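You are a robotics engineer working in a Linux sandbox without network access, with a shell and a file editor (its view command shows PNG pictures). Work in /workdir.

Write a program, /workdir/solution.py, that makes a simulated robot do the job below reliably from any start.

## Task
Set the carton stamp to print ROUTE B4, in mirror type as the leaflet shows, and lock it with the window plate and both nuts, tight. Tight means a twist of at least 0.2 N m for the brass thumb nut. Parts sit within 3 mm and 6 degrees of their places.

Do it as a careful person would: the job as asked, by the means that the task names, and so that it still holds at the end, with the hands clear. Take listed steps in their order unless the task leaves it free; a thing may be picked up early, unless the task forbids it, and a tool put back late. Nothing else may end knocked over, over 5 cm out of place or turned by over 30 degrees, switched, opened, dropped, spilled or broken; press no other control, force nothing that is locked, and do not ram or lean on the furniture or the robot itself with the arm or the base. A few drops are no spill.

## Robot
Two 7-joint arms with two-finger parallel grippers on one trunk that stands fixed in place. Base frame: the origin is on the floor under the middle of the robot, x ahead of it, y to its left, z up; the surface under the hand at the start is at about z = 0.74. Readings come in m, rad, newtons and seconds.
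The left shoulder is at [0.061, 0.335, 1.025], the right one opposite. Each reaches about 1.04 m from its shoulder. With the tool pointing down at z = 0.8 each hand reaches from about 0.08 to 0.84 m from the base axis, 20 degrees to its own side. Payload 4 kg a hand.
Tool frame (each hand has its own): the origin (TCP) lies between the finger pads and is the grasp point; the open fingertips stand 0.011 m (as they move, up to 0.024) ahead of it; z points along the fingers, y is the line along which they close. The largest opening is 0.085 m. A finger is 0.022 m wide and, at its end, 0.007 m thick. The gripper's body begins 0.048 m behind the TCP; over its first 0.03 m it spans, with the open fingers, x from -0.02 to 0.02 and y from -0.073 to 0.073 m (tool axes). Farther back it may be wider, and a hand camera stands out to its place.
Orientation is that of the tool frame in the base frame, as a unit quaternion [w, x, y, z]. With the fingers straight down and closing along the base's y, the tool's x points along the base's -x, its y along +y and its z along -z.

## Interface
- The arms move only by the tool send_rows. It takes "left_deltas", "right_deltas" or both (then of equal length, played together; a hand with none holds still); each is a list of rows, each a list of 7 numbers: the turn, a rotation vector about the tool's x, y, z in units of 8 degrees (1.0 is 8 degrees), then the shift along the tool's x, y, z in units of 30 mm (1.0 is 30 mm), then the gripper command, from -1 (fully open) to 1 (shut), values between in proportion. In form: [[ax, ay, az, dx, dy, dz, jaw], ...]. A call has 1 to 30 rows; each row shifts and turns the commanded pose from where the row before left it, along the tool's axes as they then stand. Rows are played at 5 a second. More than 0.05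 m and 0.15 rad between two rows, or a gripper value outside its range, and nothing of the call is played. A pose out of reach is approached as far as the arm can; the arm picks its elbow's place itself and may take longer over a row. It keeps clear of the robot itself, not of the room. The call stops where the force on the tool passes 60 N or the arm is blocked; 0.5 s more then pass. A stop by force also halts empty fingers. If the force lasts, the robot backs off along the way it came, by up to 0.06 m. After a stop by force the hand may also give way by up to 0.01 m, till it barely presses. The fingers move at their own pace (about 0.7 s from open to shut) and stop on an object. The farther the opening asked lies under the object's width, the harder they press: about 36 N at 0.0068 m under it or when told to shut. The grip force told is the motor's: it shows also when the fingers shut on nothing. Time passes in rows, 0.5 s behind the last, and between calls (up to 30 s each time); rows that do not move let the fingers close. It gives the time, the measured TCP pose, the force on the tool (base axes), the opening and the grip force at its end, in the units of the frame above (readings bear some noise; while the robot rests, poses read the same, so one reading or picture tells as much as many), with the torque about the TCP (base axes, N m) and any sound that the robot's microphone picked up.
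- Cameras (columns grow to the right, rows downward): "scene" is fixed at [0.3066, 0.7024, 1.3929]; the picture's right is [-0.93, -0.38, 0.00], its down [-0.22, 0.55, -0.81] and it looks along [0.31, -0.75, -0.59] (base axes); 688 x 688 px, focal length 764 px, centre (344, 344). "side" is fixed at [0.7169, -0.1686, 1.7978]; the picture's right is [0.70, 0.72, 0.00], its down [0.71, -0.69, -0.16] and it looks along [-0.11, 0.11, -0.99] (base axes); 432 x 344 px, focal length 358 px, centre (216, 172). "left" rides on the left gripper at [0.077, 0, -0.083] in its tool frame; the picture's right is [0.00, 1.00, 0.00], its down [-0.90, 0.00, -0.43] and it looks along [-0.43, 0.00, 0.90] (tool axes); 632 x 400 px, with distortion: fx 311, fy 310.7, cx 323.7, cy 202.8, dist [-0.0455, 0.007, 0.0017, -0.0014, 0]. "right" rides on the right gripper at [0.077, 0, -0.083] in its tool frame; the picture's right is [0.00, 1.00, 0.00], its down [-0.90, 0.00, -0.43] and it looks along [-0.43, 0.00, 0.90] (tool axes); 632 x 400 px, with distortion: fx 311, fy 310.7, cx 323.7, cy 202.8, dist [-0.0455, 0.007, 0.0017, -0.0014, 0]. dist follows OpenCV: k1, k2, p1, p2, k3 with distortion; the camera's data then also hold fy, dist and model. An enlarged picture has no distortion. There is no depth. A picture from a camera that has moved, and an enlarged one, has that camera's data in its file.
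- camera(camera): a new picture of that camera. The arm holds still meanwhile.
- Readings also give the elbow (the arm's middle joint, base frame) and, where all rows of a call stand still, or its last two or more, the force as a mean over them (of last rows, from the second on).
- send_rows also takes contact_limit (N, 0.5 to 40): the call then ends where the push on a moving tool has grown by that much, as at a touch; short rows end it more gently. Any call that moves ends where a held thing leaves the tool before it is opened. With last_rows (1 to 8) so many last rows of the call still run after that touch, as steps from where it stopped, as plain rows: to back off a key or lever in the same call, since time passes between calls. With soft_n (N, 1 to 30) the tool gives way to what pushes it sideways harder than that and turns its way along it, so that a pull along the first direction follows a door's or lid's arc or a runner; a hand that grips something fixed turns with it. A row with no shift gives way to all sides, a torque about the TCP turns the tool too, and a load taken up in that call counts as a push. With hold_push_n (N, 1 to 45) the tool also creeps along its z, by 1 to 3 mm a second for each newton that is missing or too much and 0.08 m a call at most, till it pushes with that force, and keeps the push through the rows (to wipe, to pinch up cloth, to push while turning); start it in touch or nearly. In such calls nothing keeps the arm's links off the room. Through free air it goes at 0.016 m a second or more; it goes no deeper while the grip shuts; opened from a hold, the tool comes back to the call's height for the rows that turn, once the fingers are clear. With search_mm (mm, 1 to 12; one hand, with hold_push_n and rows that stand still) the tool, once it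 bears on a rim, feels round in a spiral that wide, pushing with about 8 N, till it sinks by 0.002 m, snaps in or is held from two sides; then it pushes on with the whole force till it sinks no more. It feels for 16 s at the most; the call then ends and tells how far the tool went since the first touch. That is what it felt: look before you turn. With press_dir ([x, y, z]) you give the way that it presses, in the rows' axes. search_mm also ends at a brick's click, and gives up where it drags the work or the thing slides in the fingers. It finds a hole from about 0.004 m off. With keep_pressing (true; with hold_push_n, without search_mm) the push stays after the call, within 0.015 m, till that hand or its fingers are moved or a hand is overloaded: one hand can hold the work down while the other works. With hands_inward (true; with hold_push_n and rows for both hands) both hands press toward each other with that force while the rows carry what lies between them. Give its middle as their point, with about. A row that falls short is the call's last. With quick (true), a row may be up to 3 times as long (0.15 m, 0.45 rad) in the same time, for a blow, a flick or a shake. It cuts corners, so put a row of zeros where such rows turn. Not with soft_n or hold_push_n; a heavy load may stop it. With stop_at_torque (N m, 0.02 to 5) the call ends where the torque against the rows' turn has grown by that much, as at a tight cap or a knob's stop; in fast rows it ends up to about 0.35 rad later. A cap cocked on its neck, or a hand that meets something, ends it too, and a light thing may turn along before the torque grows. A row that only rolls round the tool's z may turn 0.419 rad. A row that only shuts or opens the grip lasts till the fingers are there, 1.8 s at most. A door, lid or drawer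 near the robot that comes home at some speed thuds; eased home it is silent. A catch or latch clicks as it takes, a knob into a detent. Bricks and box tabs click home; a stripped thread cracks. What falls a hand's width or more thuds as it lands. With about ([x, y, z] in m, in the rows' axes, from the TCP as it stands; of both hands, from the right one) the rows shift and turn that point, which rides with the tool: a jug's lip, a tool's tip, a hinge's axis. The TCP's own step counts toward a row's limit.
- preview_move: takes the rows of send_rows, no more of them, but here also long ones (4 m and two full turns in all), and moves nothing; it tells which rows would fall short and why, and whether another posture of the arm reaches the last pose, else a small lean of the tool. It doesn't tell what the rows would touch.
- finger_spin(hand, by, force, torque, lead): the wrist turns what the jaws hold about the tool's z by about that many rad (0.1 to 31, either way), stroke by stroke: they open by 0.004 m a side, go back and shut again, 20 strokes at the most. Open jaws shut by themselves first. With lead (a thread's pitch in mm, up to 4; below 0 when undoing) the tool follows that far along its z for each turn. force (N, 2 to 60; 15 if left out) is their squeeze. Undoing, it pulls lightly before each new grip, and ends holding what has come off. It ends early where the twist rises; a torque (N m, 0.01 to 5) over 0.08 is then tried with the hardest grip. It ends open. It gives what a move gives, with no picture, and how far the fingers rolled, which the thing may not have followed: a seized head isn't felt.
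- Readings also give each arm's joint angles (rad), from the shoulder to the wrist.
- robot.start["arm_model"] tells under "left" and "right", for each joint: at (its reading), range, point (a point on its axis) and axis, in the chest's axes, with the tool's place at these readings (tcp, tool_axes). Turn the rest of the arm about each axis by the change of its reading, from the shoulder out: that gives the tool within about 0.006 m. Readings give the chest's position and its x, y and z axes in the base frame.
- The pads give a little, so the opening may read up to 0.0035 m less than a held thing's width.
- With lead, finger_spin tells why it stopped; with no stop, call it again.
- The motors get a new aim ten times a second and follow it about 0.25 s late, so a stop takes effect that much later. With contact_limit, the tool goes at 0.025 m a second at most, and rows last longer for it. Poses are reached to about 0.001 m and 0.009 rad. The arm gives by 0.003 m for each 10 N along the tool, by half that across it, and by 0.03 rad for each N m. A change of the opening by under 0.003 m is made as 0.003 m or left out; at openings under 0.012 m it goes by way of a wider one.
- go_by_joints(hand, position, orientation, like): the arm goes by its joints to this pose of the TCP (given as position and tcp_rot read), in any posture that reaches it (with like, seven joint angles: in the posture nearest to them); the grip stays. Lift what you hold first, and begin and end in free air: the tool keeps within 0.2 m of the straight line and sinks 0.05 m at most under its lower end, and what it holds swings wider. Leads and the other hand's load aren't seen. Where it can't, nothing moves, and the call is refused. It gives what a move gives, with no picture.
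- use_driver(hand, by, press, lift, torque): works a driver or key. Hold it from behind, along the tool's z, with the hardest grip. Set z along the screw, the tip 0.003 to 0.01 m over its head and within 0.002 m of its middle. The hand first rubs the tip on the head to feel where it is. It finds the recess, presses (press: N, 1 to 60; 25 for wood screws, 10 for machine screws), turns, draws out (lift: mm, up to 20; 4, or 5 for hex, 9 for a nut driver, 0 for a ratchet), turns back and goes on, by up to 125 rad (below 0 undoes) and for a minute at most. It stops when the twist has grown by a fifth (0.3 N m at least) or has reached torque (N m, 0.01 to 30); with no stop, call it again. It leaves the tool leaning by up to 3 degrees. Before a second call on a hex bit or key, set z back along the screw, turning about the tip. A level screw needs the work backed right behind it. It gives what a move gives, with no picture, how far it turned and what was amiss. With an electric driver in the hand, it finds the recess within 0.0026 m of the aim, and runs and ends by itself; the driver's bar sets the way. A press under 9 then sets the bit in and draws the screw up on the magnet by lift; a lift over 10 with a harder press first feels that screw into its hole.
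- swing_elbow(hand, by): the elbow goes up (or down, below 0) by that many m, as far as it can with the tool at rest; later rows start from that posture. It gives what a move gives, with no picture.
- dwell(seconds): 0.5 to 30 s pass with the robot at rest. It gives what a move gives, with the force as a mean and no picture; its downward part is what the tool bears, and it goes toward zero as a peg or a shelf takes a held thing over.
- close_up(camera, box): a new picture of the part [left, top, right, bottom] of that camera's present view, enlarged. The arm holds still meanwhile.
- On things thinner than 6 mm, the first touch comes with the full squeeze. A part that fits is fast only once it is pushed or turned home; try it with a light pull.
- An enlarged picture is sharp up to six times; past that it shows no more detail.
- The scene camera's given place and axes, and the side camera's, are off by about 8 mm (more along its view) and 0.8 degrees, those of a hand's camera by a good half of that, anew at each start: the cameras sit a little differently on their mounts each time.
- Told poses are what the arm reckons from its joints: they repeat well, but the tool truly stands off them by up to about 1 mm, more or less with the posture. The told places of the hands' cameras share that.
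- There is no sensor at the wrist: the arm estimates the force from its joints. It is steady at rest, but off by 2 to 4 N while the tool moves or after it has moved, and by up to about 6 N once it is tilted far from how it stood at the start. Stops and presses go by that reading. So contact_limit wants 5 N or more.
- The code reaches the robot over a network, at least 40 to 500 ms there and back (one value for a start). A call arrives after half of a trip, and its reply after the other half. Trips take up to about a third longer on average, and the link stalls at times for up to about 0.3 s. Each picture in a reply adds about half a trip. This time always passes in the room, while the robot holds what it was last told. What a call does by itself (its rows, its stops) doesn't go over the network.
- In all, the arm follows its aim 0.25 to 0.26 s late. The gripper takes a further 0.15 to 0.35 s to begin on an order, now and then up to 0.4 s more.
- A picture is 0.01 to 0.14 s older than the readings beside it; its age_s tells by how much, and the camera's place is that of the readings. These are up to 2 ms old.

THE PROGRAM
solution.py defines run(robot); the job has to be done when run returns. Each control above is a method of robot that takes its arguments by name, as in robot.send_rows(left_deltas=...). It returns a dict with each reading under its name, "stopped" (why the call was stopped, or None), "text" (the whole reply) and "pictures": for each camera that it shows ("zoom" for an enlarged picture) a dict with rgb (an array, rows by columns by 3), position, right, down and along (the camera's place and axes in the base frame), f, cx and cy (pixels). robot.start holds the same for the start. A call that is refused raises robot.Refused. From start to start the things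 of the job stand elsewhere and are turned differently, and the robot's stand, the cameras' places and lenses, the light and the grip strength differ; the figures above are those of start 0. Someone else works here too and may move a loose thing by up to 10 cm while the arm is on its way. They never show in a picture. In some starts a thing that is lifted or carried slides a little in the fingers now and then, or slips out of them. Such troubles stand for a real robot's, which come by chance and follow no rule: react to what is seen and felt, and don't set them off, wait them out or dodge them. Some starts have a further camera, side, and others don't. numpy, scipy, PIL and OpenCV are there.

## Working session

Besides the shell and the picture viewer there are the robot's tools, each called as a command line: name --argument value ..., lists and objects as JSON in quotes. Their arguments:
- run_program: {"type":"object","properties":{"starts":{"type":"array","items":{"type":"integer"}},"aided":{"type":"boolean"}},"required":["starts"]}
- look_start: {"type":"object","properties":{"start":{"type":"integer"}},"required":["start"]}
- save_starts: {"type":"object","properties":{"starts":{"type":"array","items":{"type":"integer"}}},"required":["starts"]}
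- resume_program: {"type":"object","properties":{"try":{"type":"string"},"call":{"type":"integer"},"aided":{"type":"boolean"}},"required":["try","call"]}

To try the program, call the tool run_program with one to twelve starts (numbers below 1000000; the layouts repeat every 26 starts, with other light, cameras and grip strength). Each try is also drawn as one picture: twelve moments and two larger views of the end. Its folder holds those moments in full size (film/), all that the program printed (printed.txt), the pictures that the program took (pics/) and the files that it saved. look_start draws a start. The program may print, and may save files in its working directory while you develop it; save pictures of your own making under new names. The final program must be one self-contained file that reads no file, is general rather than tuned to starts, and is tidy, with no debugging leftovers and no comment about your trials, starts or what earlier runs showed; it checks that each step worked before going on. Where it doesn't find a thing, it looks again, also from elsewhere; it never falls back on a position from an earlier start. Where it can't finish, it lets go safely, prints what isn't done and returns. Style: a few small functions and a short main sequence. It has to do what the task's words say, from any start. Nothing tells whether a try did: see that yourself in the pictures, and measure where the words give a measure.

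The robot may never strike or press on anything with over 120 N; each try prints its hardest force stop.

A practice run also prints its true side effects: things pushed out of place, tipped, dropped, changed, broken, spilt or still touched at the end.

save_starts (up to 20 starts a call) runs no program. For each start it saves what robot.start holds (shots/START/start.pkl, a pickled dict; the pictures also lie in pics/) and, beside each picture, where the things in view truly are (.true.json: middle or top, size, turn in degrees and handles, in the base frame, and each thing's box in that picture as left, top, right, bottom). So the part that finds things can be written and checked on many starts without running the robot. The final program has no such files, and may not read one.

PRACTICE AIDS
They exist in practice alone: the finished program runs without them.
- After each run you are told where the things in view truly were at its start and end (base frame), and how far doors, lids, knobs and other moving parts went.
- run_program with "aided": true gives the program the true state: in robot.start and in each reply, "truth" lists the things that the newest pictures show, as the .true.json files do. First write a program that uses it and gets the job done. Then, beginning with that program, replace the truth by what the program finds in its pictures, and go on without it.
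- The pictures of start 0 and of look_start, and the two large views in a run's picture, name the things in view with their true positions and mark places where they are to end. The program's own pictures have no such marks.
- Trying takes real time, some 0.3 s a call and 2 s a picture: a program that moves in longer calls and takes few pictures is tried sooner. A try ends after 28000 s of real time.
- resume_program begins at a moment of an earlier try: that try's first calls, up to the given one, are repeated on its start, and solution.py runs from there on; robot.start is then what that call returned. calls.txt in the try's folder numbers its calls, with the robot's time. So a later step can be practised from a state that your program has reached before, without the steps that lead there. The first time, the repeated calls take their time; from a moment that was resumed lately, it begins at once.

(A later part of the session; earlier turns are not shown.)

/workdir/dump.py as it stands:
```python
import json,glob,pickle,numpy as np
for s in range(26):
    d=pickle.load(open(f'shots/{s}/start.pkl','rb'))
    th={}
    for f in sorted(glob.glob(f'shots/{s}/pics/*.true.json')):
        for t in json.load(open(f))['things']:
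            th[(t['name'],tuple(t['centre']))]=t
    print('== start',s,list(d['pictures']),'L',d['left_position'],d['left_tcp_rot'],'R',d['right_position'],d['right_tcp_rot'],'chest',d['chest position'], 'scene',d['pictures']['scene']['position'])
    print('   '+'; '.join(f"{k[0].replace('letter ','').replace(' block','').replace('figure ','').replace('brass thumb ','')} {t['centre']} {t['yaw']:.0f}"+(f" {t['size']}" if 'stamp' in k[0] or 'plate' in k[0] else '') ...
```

View /workdir/m.png

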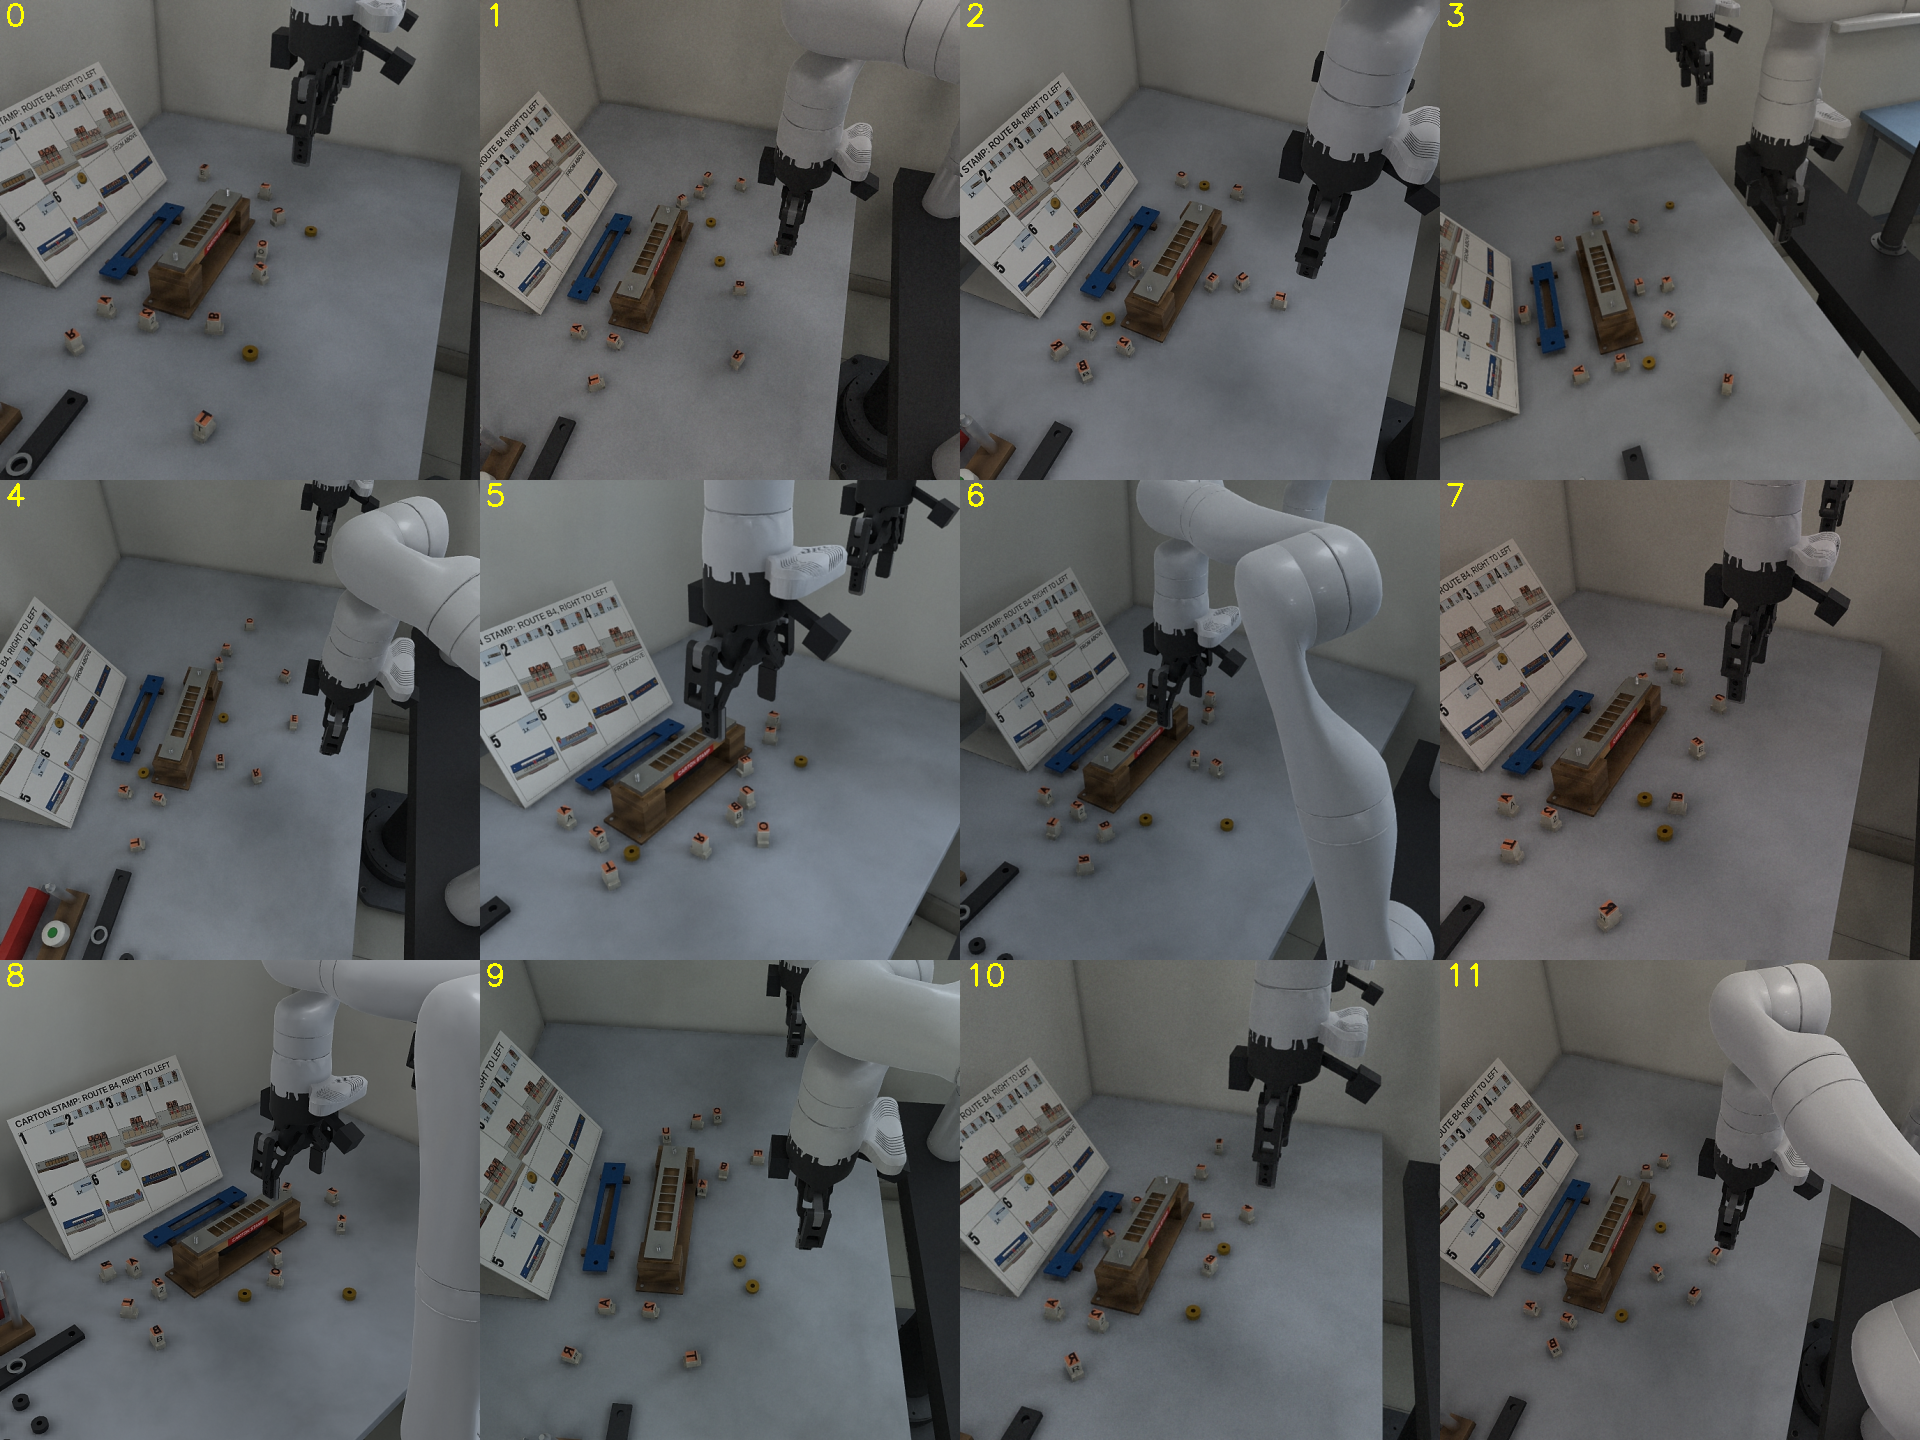

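```bash
cd /workdir; cat > lib0.py <<'E'
import numpy as np, cv2, pickle
from scipy.spatial.transform import Rotation as Rot

def quat_R(q): return Rot.from_quat([q[1],q[2],q[3],q[0]]).as_matrix()
def R_quat(R):
    x,y,z,w=Rot.from_matrix(R).as_quat(); return [w,x,y,z]
DOWN=np.diag([-1.,1.,-1.])
def down(yaw=0,pitch=0):
    return Rot.from_euler('z',yaw,degrees=True).as_matrix()@Rot.from_euler('y',pitch,degrees=True).as_matrix()@DOWN
class Arm:
    def __init__(s,robot,name):
        s.robot=robot; s.name=name; s.update(robot.start); s.jaw=-1
    def update(s,r):
        s.r=r; s.p=np.array(r[s.name+'_position']); s.R=quat_R(r[s.name+'_tcp_rot'])
    def rows(s,p,R,step=0.04,rstep=0.14,jaw=None):
        if jaw is not None: s.jaw=jaw
        rv=Rot.from_matrix(s.R.T@R).as_rotvec()
        n=int(max(1,np.ceil(np.linalg.norm(p-s.p)/step),np.ceil(np.linalg.norm(rv)/rstep)))
        rows=[];Rc=s.R.copy()
        for i in range(n):
            d=Rc.T@(p-s.p)/n
            rows.append([*(np.degrees(rv/n)/8),*(d/0.03),s.jaw])
            Rc=Rc@Rot.from_rotvec(rv/n).as_matrix()
        return [[float(v) for v in r] for r in rows]
    def move(s,p,R=None,step=0.04,jaw=None,**kw):
        p=np.array(p,float); R=s.R if R is None else R
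        rows=s.rows(p,R,step,jaw=jaw)
        for i in range(0,len(rows),30):
            r=s.robot.send_rows(**{s.name+'_deltas':rows[i:i+30]},**kw); s.update(r)
            if r['stopped']: break
        print(s.name,'->',np.round(p,4),'err',np.round((s.p-p)*1000,1),np.round(np.degrees(Rot.from_matrix(R.T@s.R).as_rotvec()),2),r['stopped'],'t',r['t'],list(r['pictures']), r[s.name+'_ft_force'])
        return r
E
cat > body.py <<'E'
def run(robot):
    L=Arm(robot,'left');R=Arm(robot,'right')
    r=robot.close_up(camera='scene',box=[0,80,260,420]); print(r['text'],r.keys(),{k:(v if k!='rgb' else v.shape) for k,v in r['pictures']['zoom'].items()})
    r=L.move([0.45,0.35,1.1]); print(r['text'])
    r=R.move([0.62,-0.03,1.0],down(0,-15)); 
    r=robot.camera(camera='right');print(r['text'])
    r=R.move([0.70,-0.03,1.0],down(0,-25)); 
    r=robot.camera(camera='right')
    r=robot.close_up(camera='right',box=[120,100,330,300]);print(r['text'],{k:(v if k!='rgb' else v.shape) for k,v in r['pictures']['zoom'].items()})
    r=robot.close_up(camera='right',box=[320,100,530,300])
    r=R.move([0.665,-0.03,0.90],down(0,0)); 
    r=robot.camera(camera='right')
    r=robot.close_up(camera='right',box=[220,120,430,280])
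E
cat lib0.py body.py > solution.py
```

```text
(no output)
```

run_program --starts '[0]' --aided true

```text
start 0: the program ran to its end; ended at 10 s after 11 calls; force stops 0; side effects: none; picture: runs/003_start0/film.png
truly, at the start (base frame, m): letter r block middle [0.757, 0.256, 0.758], turned 67.0 degrees; letter o block middle [0.566, -0.081, 0.758], turned -172.0 degrees; letter u block middle [0.575, -0.205, 0.758], turned -36.0 degrees; letter t block middle [0.505, 0.314, 0.758], turned 169.0 degrees; letter e block middle [0.798, -0.314, 0.758], turned 180.0 degrees; letter b block middle [0.571, 0.135, 0.758], turned 108.0 degrees; figure four block middle [0.546, -0.016, 0.758], turned -115.0 degrees; window plate middle [0.795, -0.03, 0.757], turned -90.0 degrees; brass thumb nut middle [0.496, 0.164, 0.746], turned -94.0 degrees; brass thumb nut middle [0.499, -0.194, 0.746], turned 141.0 degrees; figure seven block middle [0.635, -0.29, 0.758], turned -95.0 degrees; carton stamp middle [0.665, -0.03, 0.795], turned -90.0 degrees; figure two block middle [0.675, 0.17, 0.758], turned -96.0 degrees
truly, at the end (base frame, m): letter r block middle [0.757, 0.256, 0.758], turned 67.0 degrees; letter o block middle [0.566, -0.081, 0.758], turned -172.0 degrees; letter u block middle [0.575, -0.205, 0.758], turned -36.0 degrees; letter t block middle [0.505, 0.314, 0.758], turned 169.0 degrees; letter e block middle [0.798, -0.314, 0.758], turned 180.0 degrees; letter b block middle [0.571, 0.135, 0.758], turned 108.0 degrees; figure four block middle [0.546, -0.016, 0.758], turned -115.0 degrees; window plate middle [0.795, -0.03, 0.757], turned -90.0 degrees; brass thumb nut middle [0.496, 0.164, 0.746], turned -94.0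 degrees; brass thumb nut middle [0.499, -0.194, 0.746], turned 141.0 degrees; carton stamp middle [0.665, -0.03, 0.795], turned -90.0 degrees; figure two block middle [0.675, 0.17, 0.758], turned -96.0 degrees; letter a block middle [0.755, 0.17, 0.758], turned -88.0 degrees; figure seven block middle [0.635, -0.29, 0.758], turned -95.0 degrees; leaflet middle [0.97, -0.057, 0.873], turned -90.0 degrees; black thumb nut middle [0.575, 0.482, 0.746], turned 90.0 degrees
2.02 times; it has an f, cx and cy of its own dict_keys(['stopped', 'text', '2.02 times; it has an f, cx and cy of its own', 'truth', 'pictures']) {'position': array([0.3066, 0.7024, 1.3929]), 'right': array([-0.9256, -0.3785,  0.    ]), 'down': array([-0.2236,  0.547 , -0.8067]), 'along': array([ 0.3053, -0.7467, -0.5909]), 'f': 1545.6, 'cx': 696.1, 'cy': 534.2, 'age_s': 0.03, 'rgb': (688, 688, 3)}
left -> [0.45 0.35 1.1 ] err [-0.1 -0.3  0.8] [-0.   -0.11  0.  ] None t 2.4 [] [-0.5, -2.3, -0.9]
t: 2.4
left_position: [0.4499, 0.3497, 1.1008]
left_tcp_rot: [0.002, 0.001, 1.0, -0.001]
left_ft_force: [-0.5, -2.3, -0.9]
left_torque: [0.38, -0.11, -0.13]
left_grip_width: 0.0852
left_grasp_force: 0.1
left_joint angles: [-0.532, 0.232, -0.616, 1.463, 0.133, 1.485, 3.061]
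left_elbow: [0.1368, 0.3829, 1.4349]
right_position: [0.4756, -0.2625, 1.0619]
right_tcp_rot: [0.001, 0.0, 1.0, 0.001]
right_ft_force: [-0.2, 0.0, 0.0]
right_torque: [0.09, 0.04, -0.1]
right_grip_width: 0.0852
right_grasp_force: 0.0
right_joint angles: [-0.564, 0.485, -1.145, 1.466, 0.44, 1.47, 2.56]
right_elbow: [0.2171, -0.44, 1.4]
left joints allow a turn about the tool's z of: [0.0, -6.283]
chest position: [0.0002, -0.0001, 1.0247]
chest axes: [[1.0, 0.0, 0.0], [0.0, 1.0, 0.0], [0.0, 0.0, 1.0]]
right -> [ 0.62 -0.03  1.  ] err [ 0.  -0.4 -0.5] [ 0.08  0.18 -0.24] None t 4.9 [] [0.3, 0.6, 1.0]
taken
right -> [ 0.7  -0.03  1.  ] err [-0.3 -0.6 -0.2] [0.05 0.04 0.22] None t 6.5 [] [-0.8, -0.5, -0.2]
1.94 times; it has an f, cx and cy of its own {'position': array([ 0.5951, -0.0298,  1.0426]), 'right': array([ 5.2e-03,  1.0e+00, -1.0e-04]), 'down': array([ 0.634 , -0.0032,  0.7734]), 'along': array([ 0.7734, -0.0041, -0.634 ]), 'f': 601.8, 'cx': 511.2, 'cy': 204.3, 'age_s': 0.034, 'rgb': (396, 632, 3)}
right -> [ 0.665 -0.03   0.9  ] err [0.1 0.  1. ] [-0.46 -0.23 -0.11] None t 9.0 [] [-1.7, 1.2, 1.4]
```

```bash
cd /workdir; ls -R runs/003_start0; cat runs/003_start0/calls.txt
```

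```text
runs/003_start0:
calls.txt
film
film.png
pics
printed.txt
solution.py

runs/003_start0/film:
00_0s.png
01_0s.png
02_0s.png
03_5s.png
04_5s.png
05_5s.png
06_5s.png
07_5s.png
08_5s.png
09_10s.png
10_10s.png
11_10s.png

runs/003_start0/pics:
000_left.json
000_left.png
000_right.json
000_right.png
000_scene.json
000_scene.png
000_side.json
000_side.png
001_zoom.json
001_zoom.png
004_right.json
004_right.png
007_right.json
007_right.png
008_zoom.json
008_zoom.png
009_zoom.json
009_zoom.png
011_right.json
011_right.png
012_zoom.json
012_zoom.png
1 0.2 s close_up
2 2.4 s send_rows
3 4.9 s send_rows
4 5.1 s camera
5 6.5 s send_rows
6 6.8 s camera
7 7.1 s close_up
8 7.4 s close_up
9 9.0 s send_rows
10 9.3 s camera
11 9.6 s close_up
```

View /workdir/runs/003_start0/film.png

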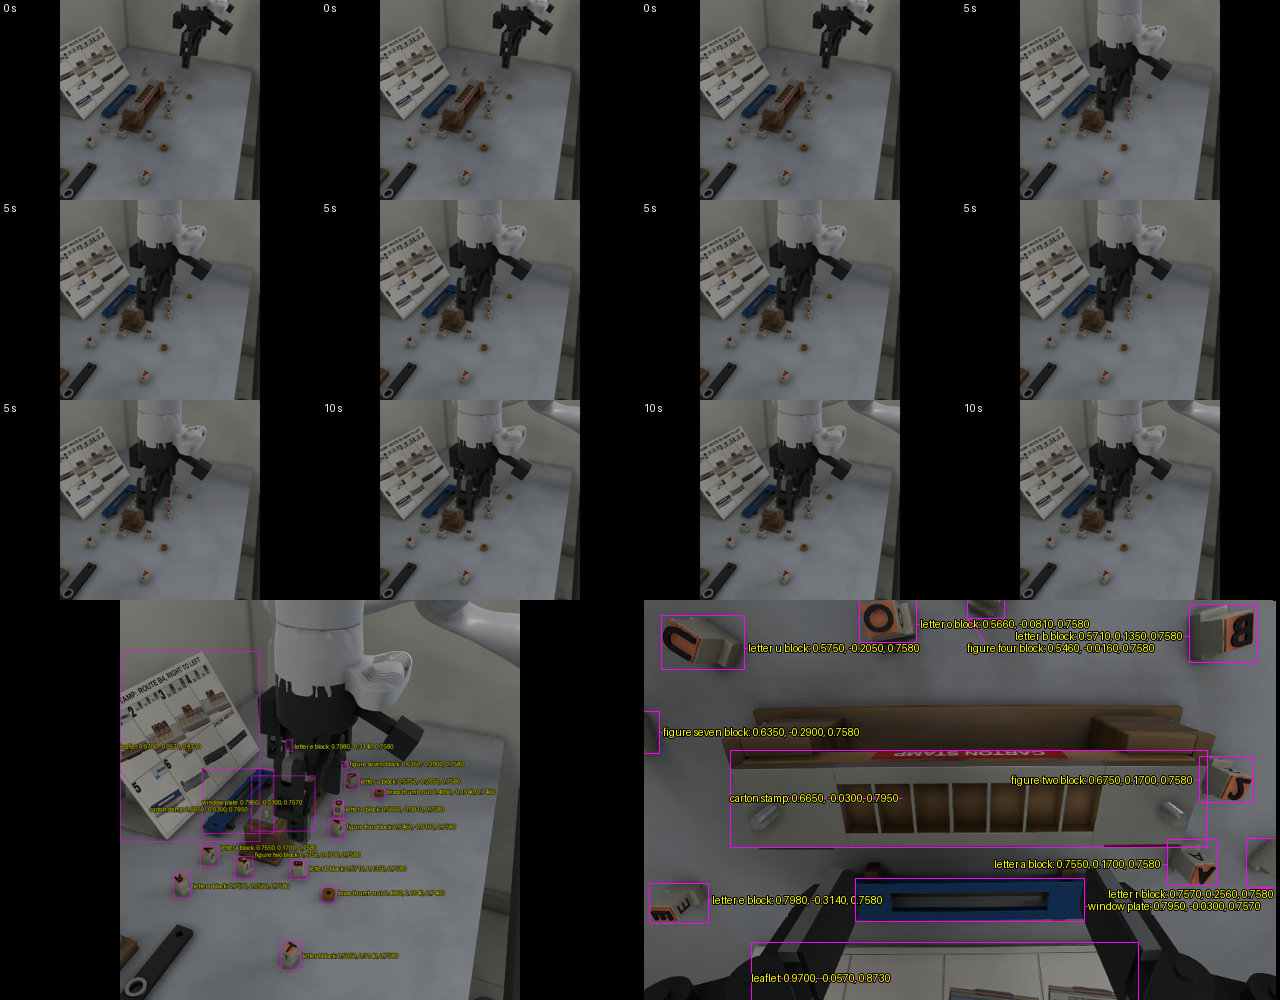

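```bash
cd /workdir; python3 -c "
import cv2,numpy as np
p='runs/003_start0/pics/'
a=[cv2.imread(p+n+'.png')[::-1,::-1] for n in ['004_right','007_right','009_zoom','008_zoom','011_right','012_zoom']]
a=[cv2.resize(x,(948,600),interpolation=cv2.INTER_CUBIC) for x in a]
im=np.vstack([np.hstack(a[i:i+2]) for i in (0,2,4)])
cv2.imwrite('m.png',np.clip(im*1.5,0,255).astype('uint8'))
"
```

```text
(no output)
```

View /workdir/m.png

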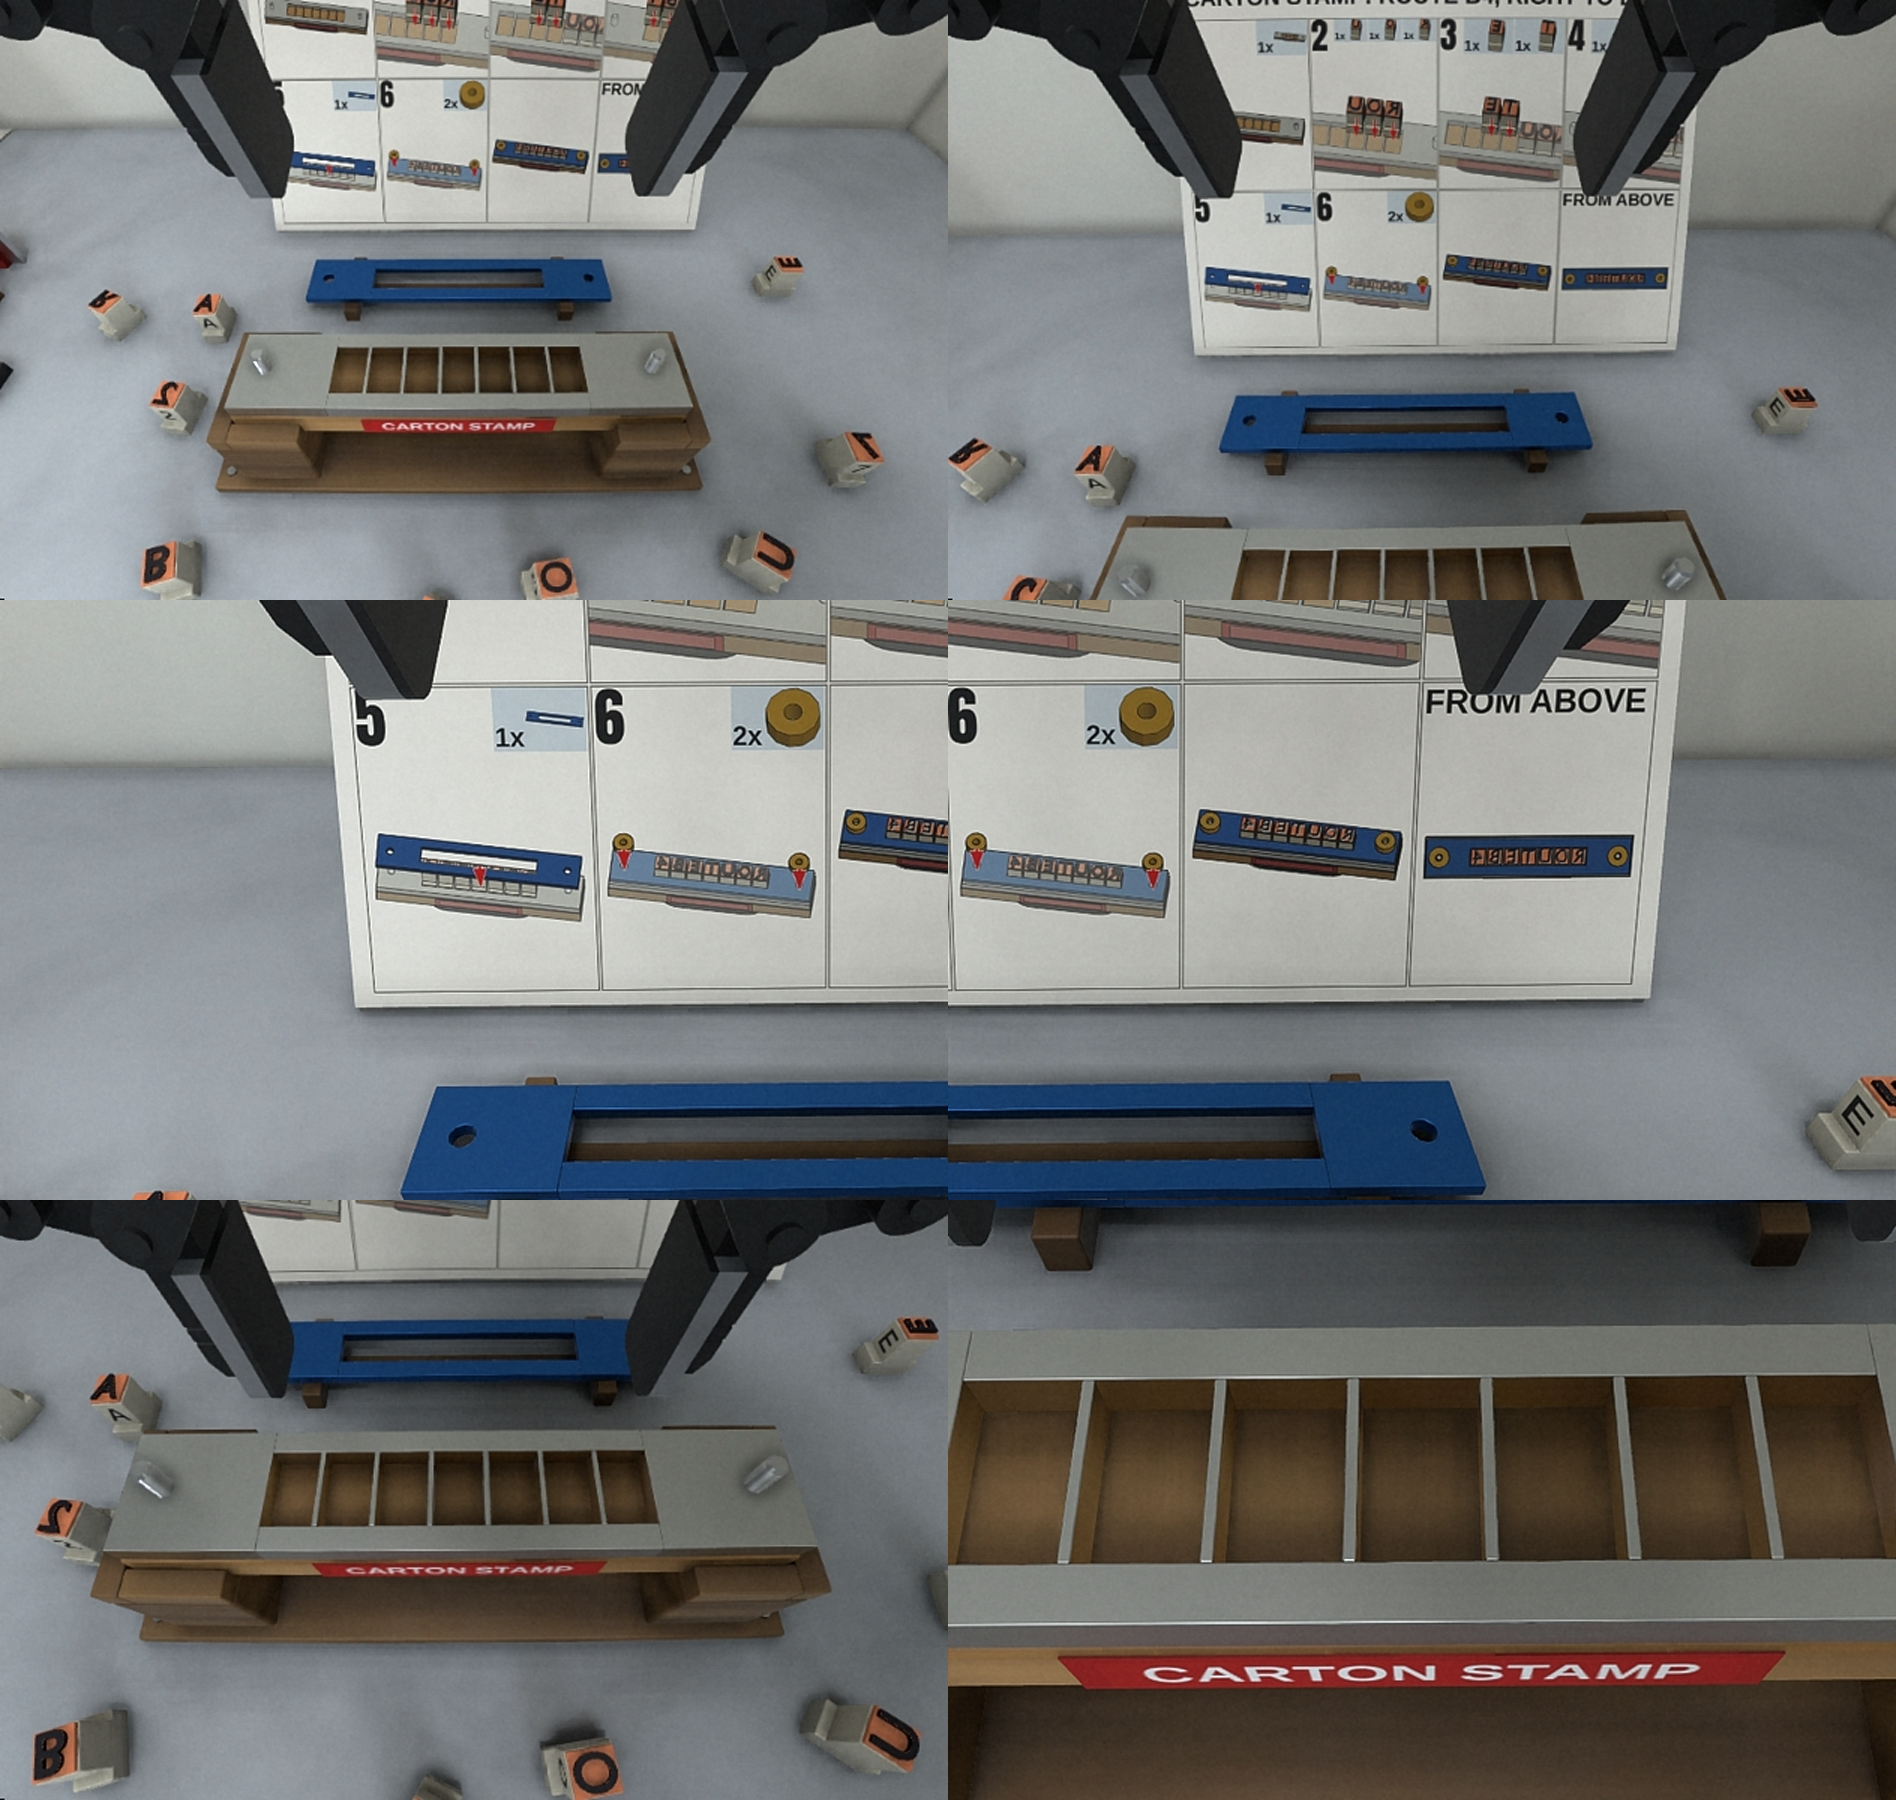

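```bash
cd /workdir; cat > body.py <<'E'
def zoom(robot,cam,u,v,k):
    w,h=632/k/2,400/k/2
    return robot.close_up(camera=cam,box=[int(u-w),int(v-h),int(u+w),int(v+h)])
def run(robot):
    L=Arm(robot,'left');R=Arm(robot,'right')
    L.move([0.55,0.40,1.15],down(-30,0)); robot.camera(camera='left')
    L.move([0.55,0.40,1.15],down(-30,-30)); robot.camera(camera='left')
    L.move([0.55,0.40,1.15],down(0,-40)); robot.camera(camera='left')
    R.move([0.55,-0.3,1.15],down(0,-40)); robot.camera(camera='right')
    R.move([0.55,-0.10,1.12],down(0,-45)); robot.camera(camera='right')
    zoom(robot,'right',323,200,2)
    R.move([0.5,-0.25,1.0],down(0,0))
    # view right gripper from the left hand
    L.move([0.50,0.20,1.05],down(-90,0))
    L.move([0.50,0.10,1.0],down(-90,-65)); robot.camera(camera='left')
    R.move([0.5,-0.25,1.0],down(-90,0)); robot.camera(camera='left')
    for j in (-0.4,0.15,0.48):
        robot.send_rows(right_deltas=[[0]*6+[j]]*3); r=robot.camera(camera='left'); print(robot.dwell(seconds=0.5)['right_grip_width'])
    L.move([0.45,0.35,1.1],down(-60,0))
    R.jaw=-1
    R.move([0.70,-0.22,0.90],down(90,-30)); robot.camera(camera='right')
    R.move([0.77,-0.22,0.84],down(70,-35)); robot.camera(camera='right'); zoom(robot,'right',323,200,2.5)
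E
cat lib0.py body.py > solution.py
```

```text
(no output)
```

run_program --starts '[0]'

```text
start 0: the program ran to its end; ended at 42 s after 32 calls; force stops 0; side effects: none; picture: runs/004_start0/film.png
truly, at the start (base frame, m): letter r block middle [0.757, 0.256, 0.758], turned 67.0 degrees; letter o block middle [0.566, -0.081, 0.758], turned -172.0 degrees; letter u block middle [0.575, -0.205, 0.758], turned -36.0 degrees; letter t block middle [0.505, 0.314, 0.758], turned 169.0 degrees; letter e block middle [0.798, -0.314, 0.758], turned 180.0 degrees; letter b block middle [0.571, 0.135, 0.758], turned 108.0 degrees; figure four block middle [0.546, -0.016, 0.758], turned -115.0 degrees; window plate middle [0.795, -0.03, 0.757], turned -90.0 degrees; brass thumb nut middle [0.496, 0.164, 0.746], turned -94.0 degrees; brass thumb nut middle [0.499, -0.194, 0.746], turned 141.0 degrees; figure seven block middle [0.635, -0.29, 0.758], turned -95.0 degrees; carton stamp middle [0.665, -0.03, 0.795], turned -90.0 degrees; figure two block middle [0.675, 0.17, 0.758], turned -96.0 degrees
truly, at the end (base frame, m): letter r block middle [0.757, 0.256, 0.758], turned 67.0 degrees; letter o block middle [0.566, -0.081, 0.758], turned -172.0 degrees; letter u block middle [0.575, -0.205, 0.758], turned -36.0 degrees; letter t block middle [0.505, 0.314, 0.758], turned 169.0 degrees; letter e block middle [0.798, -0.314, 0.758], turned 180.0 degrees; letter b block middle [0.571, 0.135, 0.758], turned 108.0 degrees; figure four block middle [0.546, -0.016, 0.758], turned -115.0 degrees; window plate middle [0.795, -0.03, 0.757], turned -90.0 degrees; brass thumb nut middle [0.496, 0.164, 0.746], turned -94.0 degrees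; brass thumb nut middle [0.499, -0.194, 0.746], turned 141.0 degrees; figure seven block middle [0.635, -0.29, 0.758], turned -95.0 degrees; carton stamp middle [0.665, -0.03, 0.795], turned -90.0 degrees; leaflet middle [0.97, -0.057, 0.873], turned -90.0 degrees; black thumb nut middle [0.575, 0.482, 0.746], turned 90.0 degrees; letter a block middle [0.755, 0.17, 0.758], turned -88.0 degrees; figure two block middle [0.675, 0.17, 0.758], turned -96.0 degrees
left -> [0.55 0.4  1.15] err [-10.1 -23.2  -4.3] [-0.17 -0.19 -2.59] None t 2.8 [] [-0.8, -1.9, -0.4]
left -> [0.55 0.4  1.15] err [-0.3 -0.5  0.4] [-0.17  0.04 -0.21] None t 4.6 [] [-0.9, -1.6, -1.8]
left -> [0.55 0.4  1.15] err [-0.4  0.2 -1.3] [-0.03  0.01  0.25] None t 6.5 [] [-1.4, -2.0, -1.1]
right -> [ 0.55 -0.3   1.15] err [ 0.1 -0.4 -0.3] [0.04 0.38 0.11] None t 8.8 [] [-2.1, -0.4, -0.3]
right -> [ 0.55 -0.1   1.12] err [ 0.1  0.7 -0.1] [ 0.17 -0.54 -0.19] None t 11.3 [] [-0.2, -2.1, 1.4]
right -> [ 0.5  -0.25  1.  ] err [-1.  -0.2 -0.5] [-0.46  0.23 -0.11] None t 14.0 [] [0.7, 0.9, 2.2]
left -> [0.5  0.2  1.05] err [14.3 57.4 29.2] [ -9.42  -9.42 -25.39] None t 16.8 [] [0.0, -0.4, -0.7]
left -> [0.5 0.1 1. ] err [ 6.1 82.6 42.4] [-12.11  28.94  -9.23] None t 18.4 [] [-0.2, -0.5, -0.5]
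right -> [ 0.5  -0.25  1.  ] err [ 0.4 -0.5 -0.1] [ 0.08 -0.41  0.32] None t 21.8 [] [0.2, 0.7, -0.3]
0.0592
0.0364
0.0224
left -> [0.45 0.35 1.1 ] err [ 17.7 -56.5 -19.7] [  1.33 -12.17   4.52] None t 33.9 [] [-0.7, -2.7, -0.8]
right -> [ 0.7  -0.22  0.9 ] err [-0.2  1.5  1.3] [-0.08 -0.23  0.02] None t 39.2 [] [-0.5, -0.7, 0.4]
right -> [ 0.77 -0.22  0.84] err [ 1.2 -0.4 -0.2] [-0.25  0.21 -0.13] None t 40.8 [] [-1.6, 0.5, 0.9]
```

save_starts --starts '[26,27,52,1000,1012,500011]'

```text
shots/26: start.pkl, pics/000_scene.true.json, pics/000_right.true.json, pics/000_left.true.json, pics/000_side.true.json
shots/27: start.pkl, pics/000_scene.true.json, pics/000_right.true.json, pics/000_left.true.json, pics/000_side.true.json
shots/52: start.pkl, pics/000_scene.true.json, pics/000_right.true.json, pics/000_left.true.json, pics/000_side.true.json
shots/1000: start.pkl, pics/000_scene.true.json, pics/000_right.true.json, pics/000_left.true.json, pics/000_side.true.json
shots/1012: start.pkl, pics/000_scene.true.json, pics/000_right.true.json, pics/000_left.true.json, pics/000_side.true.json
shots/500011: start.pkl, pics/000_scene.true.json, pics/000_right.true.json, pics/000_left.true.json, pics/000_side.true.json
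```

```bash
cd /workdir; sed -i 's/for s in range(26):/import sys\nfor s in map(int,sys.argv[1:]):/' dump.py; python3 dump.py 26 27 52 1000 1012 500011; ls runs/004_start0/pics | grep png | tr '\n' ' '; cat > mont.py <<'E'
import cv2,numpy as np,sys,glob,os
# usage: mont.py dir cols scale names...
d=sys.argv[1];cols=int(sys.argv[2]);sc=float(sys.argv[3]);names=sys.argv[4:]
fs=[f for n in names for f in sorted(glob.glob(f'{d}/{n}*.png'))]
ims=[]
W,H=int(632*sc),int(400*sc)
for f in fs:
    x=cv2.imread(f)
    if x.shape[1]==632 and not os.environ.get('NOFLIP'): x=x[::-1,::-1]
    k=min(W/x.shape[1],H/x.shape[0]); x=cv2.resize(x,None,fx=k,fy=k,interpolation=cv2.INTER_CUBIC if k>1 else cv2.INTER_AREA)
    o=np.zeros((H,W,3),'uint8'); o[:x.shape[0],:x.shape[1]]=np.clip(x[:H,:W]*float(os.environ.get('GAIN',1.4)),0,255)
    cv2.putText(o,os.path.basename(f)[:-4],(5,18),0,0.55,(0,255,255),1); ims.append(o)
while len(ims)%cols: ims.append(np.zeros((H,W,3),'uint8'))
cv2.imwrite('m.png',np.vstack([np.hstack(ims[i:i+cols]) for i in range(0,len(ims),cols)]))
E
python3 mont.py runs/004_start0/pics 3 1 00[1-9] 01 02 03
```

```text
== start 26 ['scene', 'right', 'left', 'side'] L [0.4859, 0.2421, 1.0693] [-0.001, 0.0, 1.0, 0.0] R [0.4208, -0.1857, 1.1375] [0.001, -0.001, 1.0, 0.0] chest [-0.0001, 0.0, 1.0246] scene [1.0761 0.7602 1.7744]
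   arch post [0.77, 0.408, 0.817] 90; black thumb nut [0.575, 0.482, 0.746] 90; black thumb nut [0.633, 0.482, 0.746] 90; nut [0.496, 0.164, 0.746] -94; nut [0.499, -0.194, 0.746] 141; carton stamp [0.665, -0.03, 0.795] -90 [0.26, 0.052, 0.091]; four [0.546, -0.016, 0.758] -115; two [0.675, 0.17, 0.758] -96; a [0.755, 0.17, 0.758] -88; b [0.571, 0.135, 0.758] 108; e [0.798, -0.314, 0.758] 180; o [0.566, -0.081, 0.758] -172; r [0.757, 0.256, 0.758] 67; t [0.505, 0.314, 0.758] 169; u [0.575, -0.205, 0.758] -36; window plate [0.795, -0.03, 0.757] -90 [0.256, 0.046, 0.006]
== start 27 ['scene', 'right', 'left', 'side'] L [0.4459, 0.1103, 1.1082] [-0.001, 0.0, 1.0, 0.0] R [0.4213, -0.1852, 1.0885] [0.001, -0.001, 1.0, 0.0] chest [-0.0002, 0.0, 1.0249] scene [0.3738 0.7279 1.4404]
   nut [0.574, 0.011, 0.746] -83; nut [0.628, -0.102, 0.746] 81; carton stamp [0.715, 0.07, 0.795] -90 [0.26, 0.052, 0.091]; four [0.586, -0.249, 0.758] 73; seven [0.685, -0.19, 0.758] -95; b [0.51, 0.077, 0.758] -80; e [0.719, -0.144, 0.758] -32; o [0.447, -0.06, 0.758] 121; r [0.475, 0.241, 0.758] -18; t [0.724, 0.359, 0.758] -56; u [0.678, -0.246, 0.758] -18; window plate [0.845, 0.07, 0.757] -90 [0.256, 0.046, 0.006]
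== start 52 ['scene', 'right', 'left', 'side'] L [0.4871, 0.2409, 1.0704] [0.0, -0.001, 1.0, 0.0] R [0.4296, -0.1646, 1.0625] [0.001, -0.001, 1.0, 0.0] chest [0.0001, -0.0, 1.0248] scene [0.9722 0.4463 1.5941]
   arch post [0.77, 0.408, 0.817] 90; black thumb nut [0.575, 0.482, 0.746] 90; nut [0.496, 0.164, 0.746] -94; nut [0.499, -0.194, 0.746] 141; carton stamp [0.665, -0.03, 0.795] -90 [0.26, 0.052, 0.091]; four [0.546, -0.016, 0.758] -115; seven [0.635, -0.29, 0.758] -95; two [0.675, 0.17, 0.758] -96; a [0.755, 0.17, 0.758] -88; b [0.571, 0.135, 0.758] 108; e [0.798, -0.314, 0.758] 180; o [0.566, -0.081, 0.758] -172; r [0.757, 0.256, 0.758] 67; t [0.505, 0.314, 0.758] 169; u [0.575, -0.205, 0.758] -36; window plate [0.795, -0.03, 0.757] -90 [0.256, 0.046, 0.006]
== start 1000 ['scene', 'right', 'left', 'side'] L [0.5001, 0.2125, 1.0479] [0.001, 0.0, 1.0, 0.0] R [0.4412, -0.1309, 1.0798] [0.001, 0.001, 1.0, 0.001] chest [0.0001, -0.0001, 1.0248] scene [0.9057 0.628  1.5446]
   arch post [0.77, 0.458, 0.817] 90; black thumb nut [0.575, 0.532, 0.746] 90; nut [0.487, 0.148, 0.746] 116; nut [0.56, -0.077, 0.746] 18; carton stamp [0.665, 0.02, 0.795] -90 [0.26, 0.052, 0.091]; four [0.59, -0.163, 0.758] 144; seven [0.635, -0.24, 0.758] -95; two [0.675, 0.22, 0.758] -96; a [0.755, 0.22, 0.758] -88; b [0.637, 0.334, 0.758] 17; e [0.558, 0.084, 0.758] -17; o [0.72, -0.186, 0.758] -69; r [0.624, 0.229, 0.758] 130; t [0.927, 0.294, 0.758] -133; u [0.539, 0.015, 0.758] -152; window plate [0.795, 0.02, 0.757] -90 [0.256, 0.046, 0.006]
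== start 1012 ['scene', 'right', 'left', 'side'] L [0.4269, 0.1701, 1.1324] [0.0, -0.001, 1.0, 0.0] R [0.4025, -0.223, 1.1098] [0.001, 0.0, 1.0, 0.0] chest [0.0001, -0.0002, 1.0247] scene [0.1801 0.8948 1.5875]
   nut [0.561, -0.2, 0.746] 155; nut [0.758, -0.169, 0.746] 83; carton stamp [0.665, 0.02, 0.795] -90 [0.26, 0.052, 0.091]; four [0.876, -0.224, 0.758] 131; seven [0.635, -0.24, 0.758] -95; b [0.589, 0.198, 0.758] 44; e [0.604, -0.337, 0.758] -1; o [0.564, 0.096, 0.758] 54; r [0.638, 0.287, 0.758] 87; t [0.734, 0.129, 0.758] 170; u [0.546, -0.052, 0.758] -59; window plate [0.795, 0.02, 0.757] -90 [0.256, 0.046, 0.006]
== start 500011 ['scene', 'right', 'left', 'side'] L [0.5118, 0.1839, 1.0431] [0.001, 0.0, 1.0, 0.0] R [0.425, -0.1768, 1.0921] [0.001, 0.001, 1.0, 0.001] chest [-0.0002, -0.0001, 1.0248] scene [ 0.4428 -0.4538  1.5768]
   arch post [0.77, 0.458, 0.817] 90; nut [0.522, -0.161, 0.746] 142; nut [0.616, 0.204, 0.746] -136; carton stamp [0.665, 0.02, 0.795] -90 [0.26, 0.052, 0.091]; four [0.609, -0.187, 0.758] 111; seven [0.635, -0.24, 0.758] -95; two [0.675, 0.22, 0.758] -96; a [0.755, 0.22, 0.758] -88; b [0.533, 0.042, 0.758] -104; e [0.594, -0.074, 0.758] -18; o [0.47, 0.052, 0.758] 37; r [0.535, 0.132, 0.758] 94; t [0.606, 0.259, 0.758] 70; u [0.542, -0.005, 0.758] 76; window plate [0.795, 0.02, 0.757] -90 [0.256, 0.046, 0.006]
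000_left.png 000_right.png 000_scene.png 000_side.png 002_left.png 004_left.png 007_left.png 009_right.png 011_right.png 013_zoom.png 018_left.png 020_left.png 023_left.png 027_left.png 030_left.png 036_right.png 038_right.png 039_zoom.png 
```

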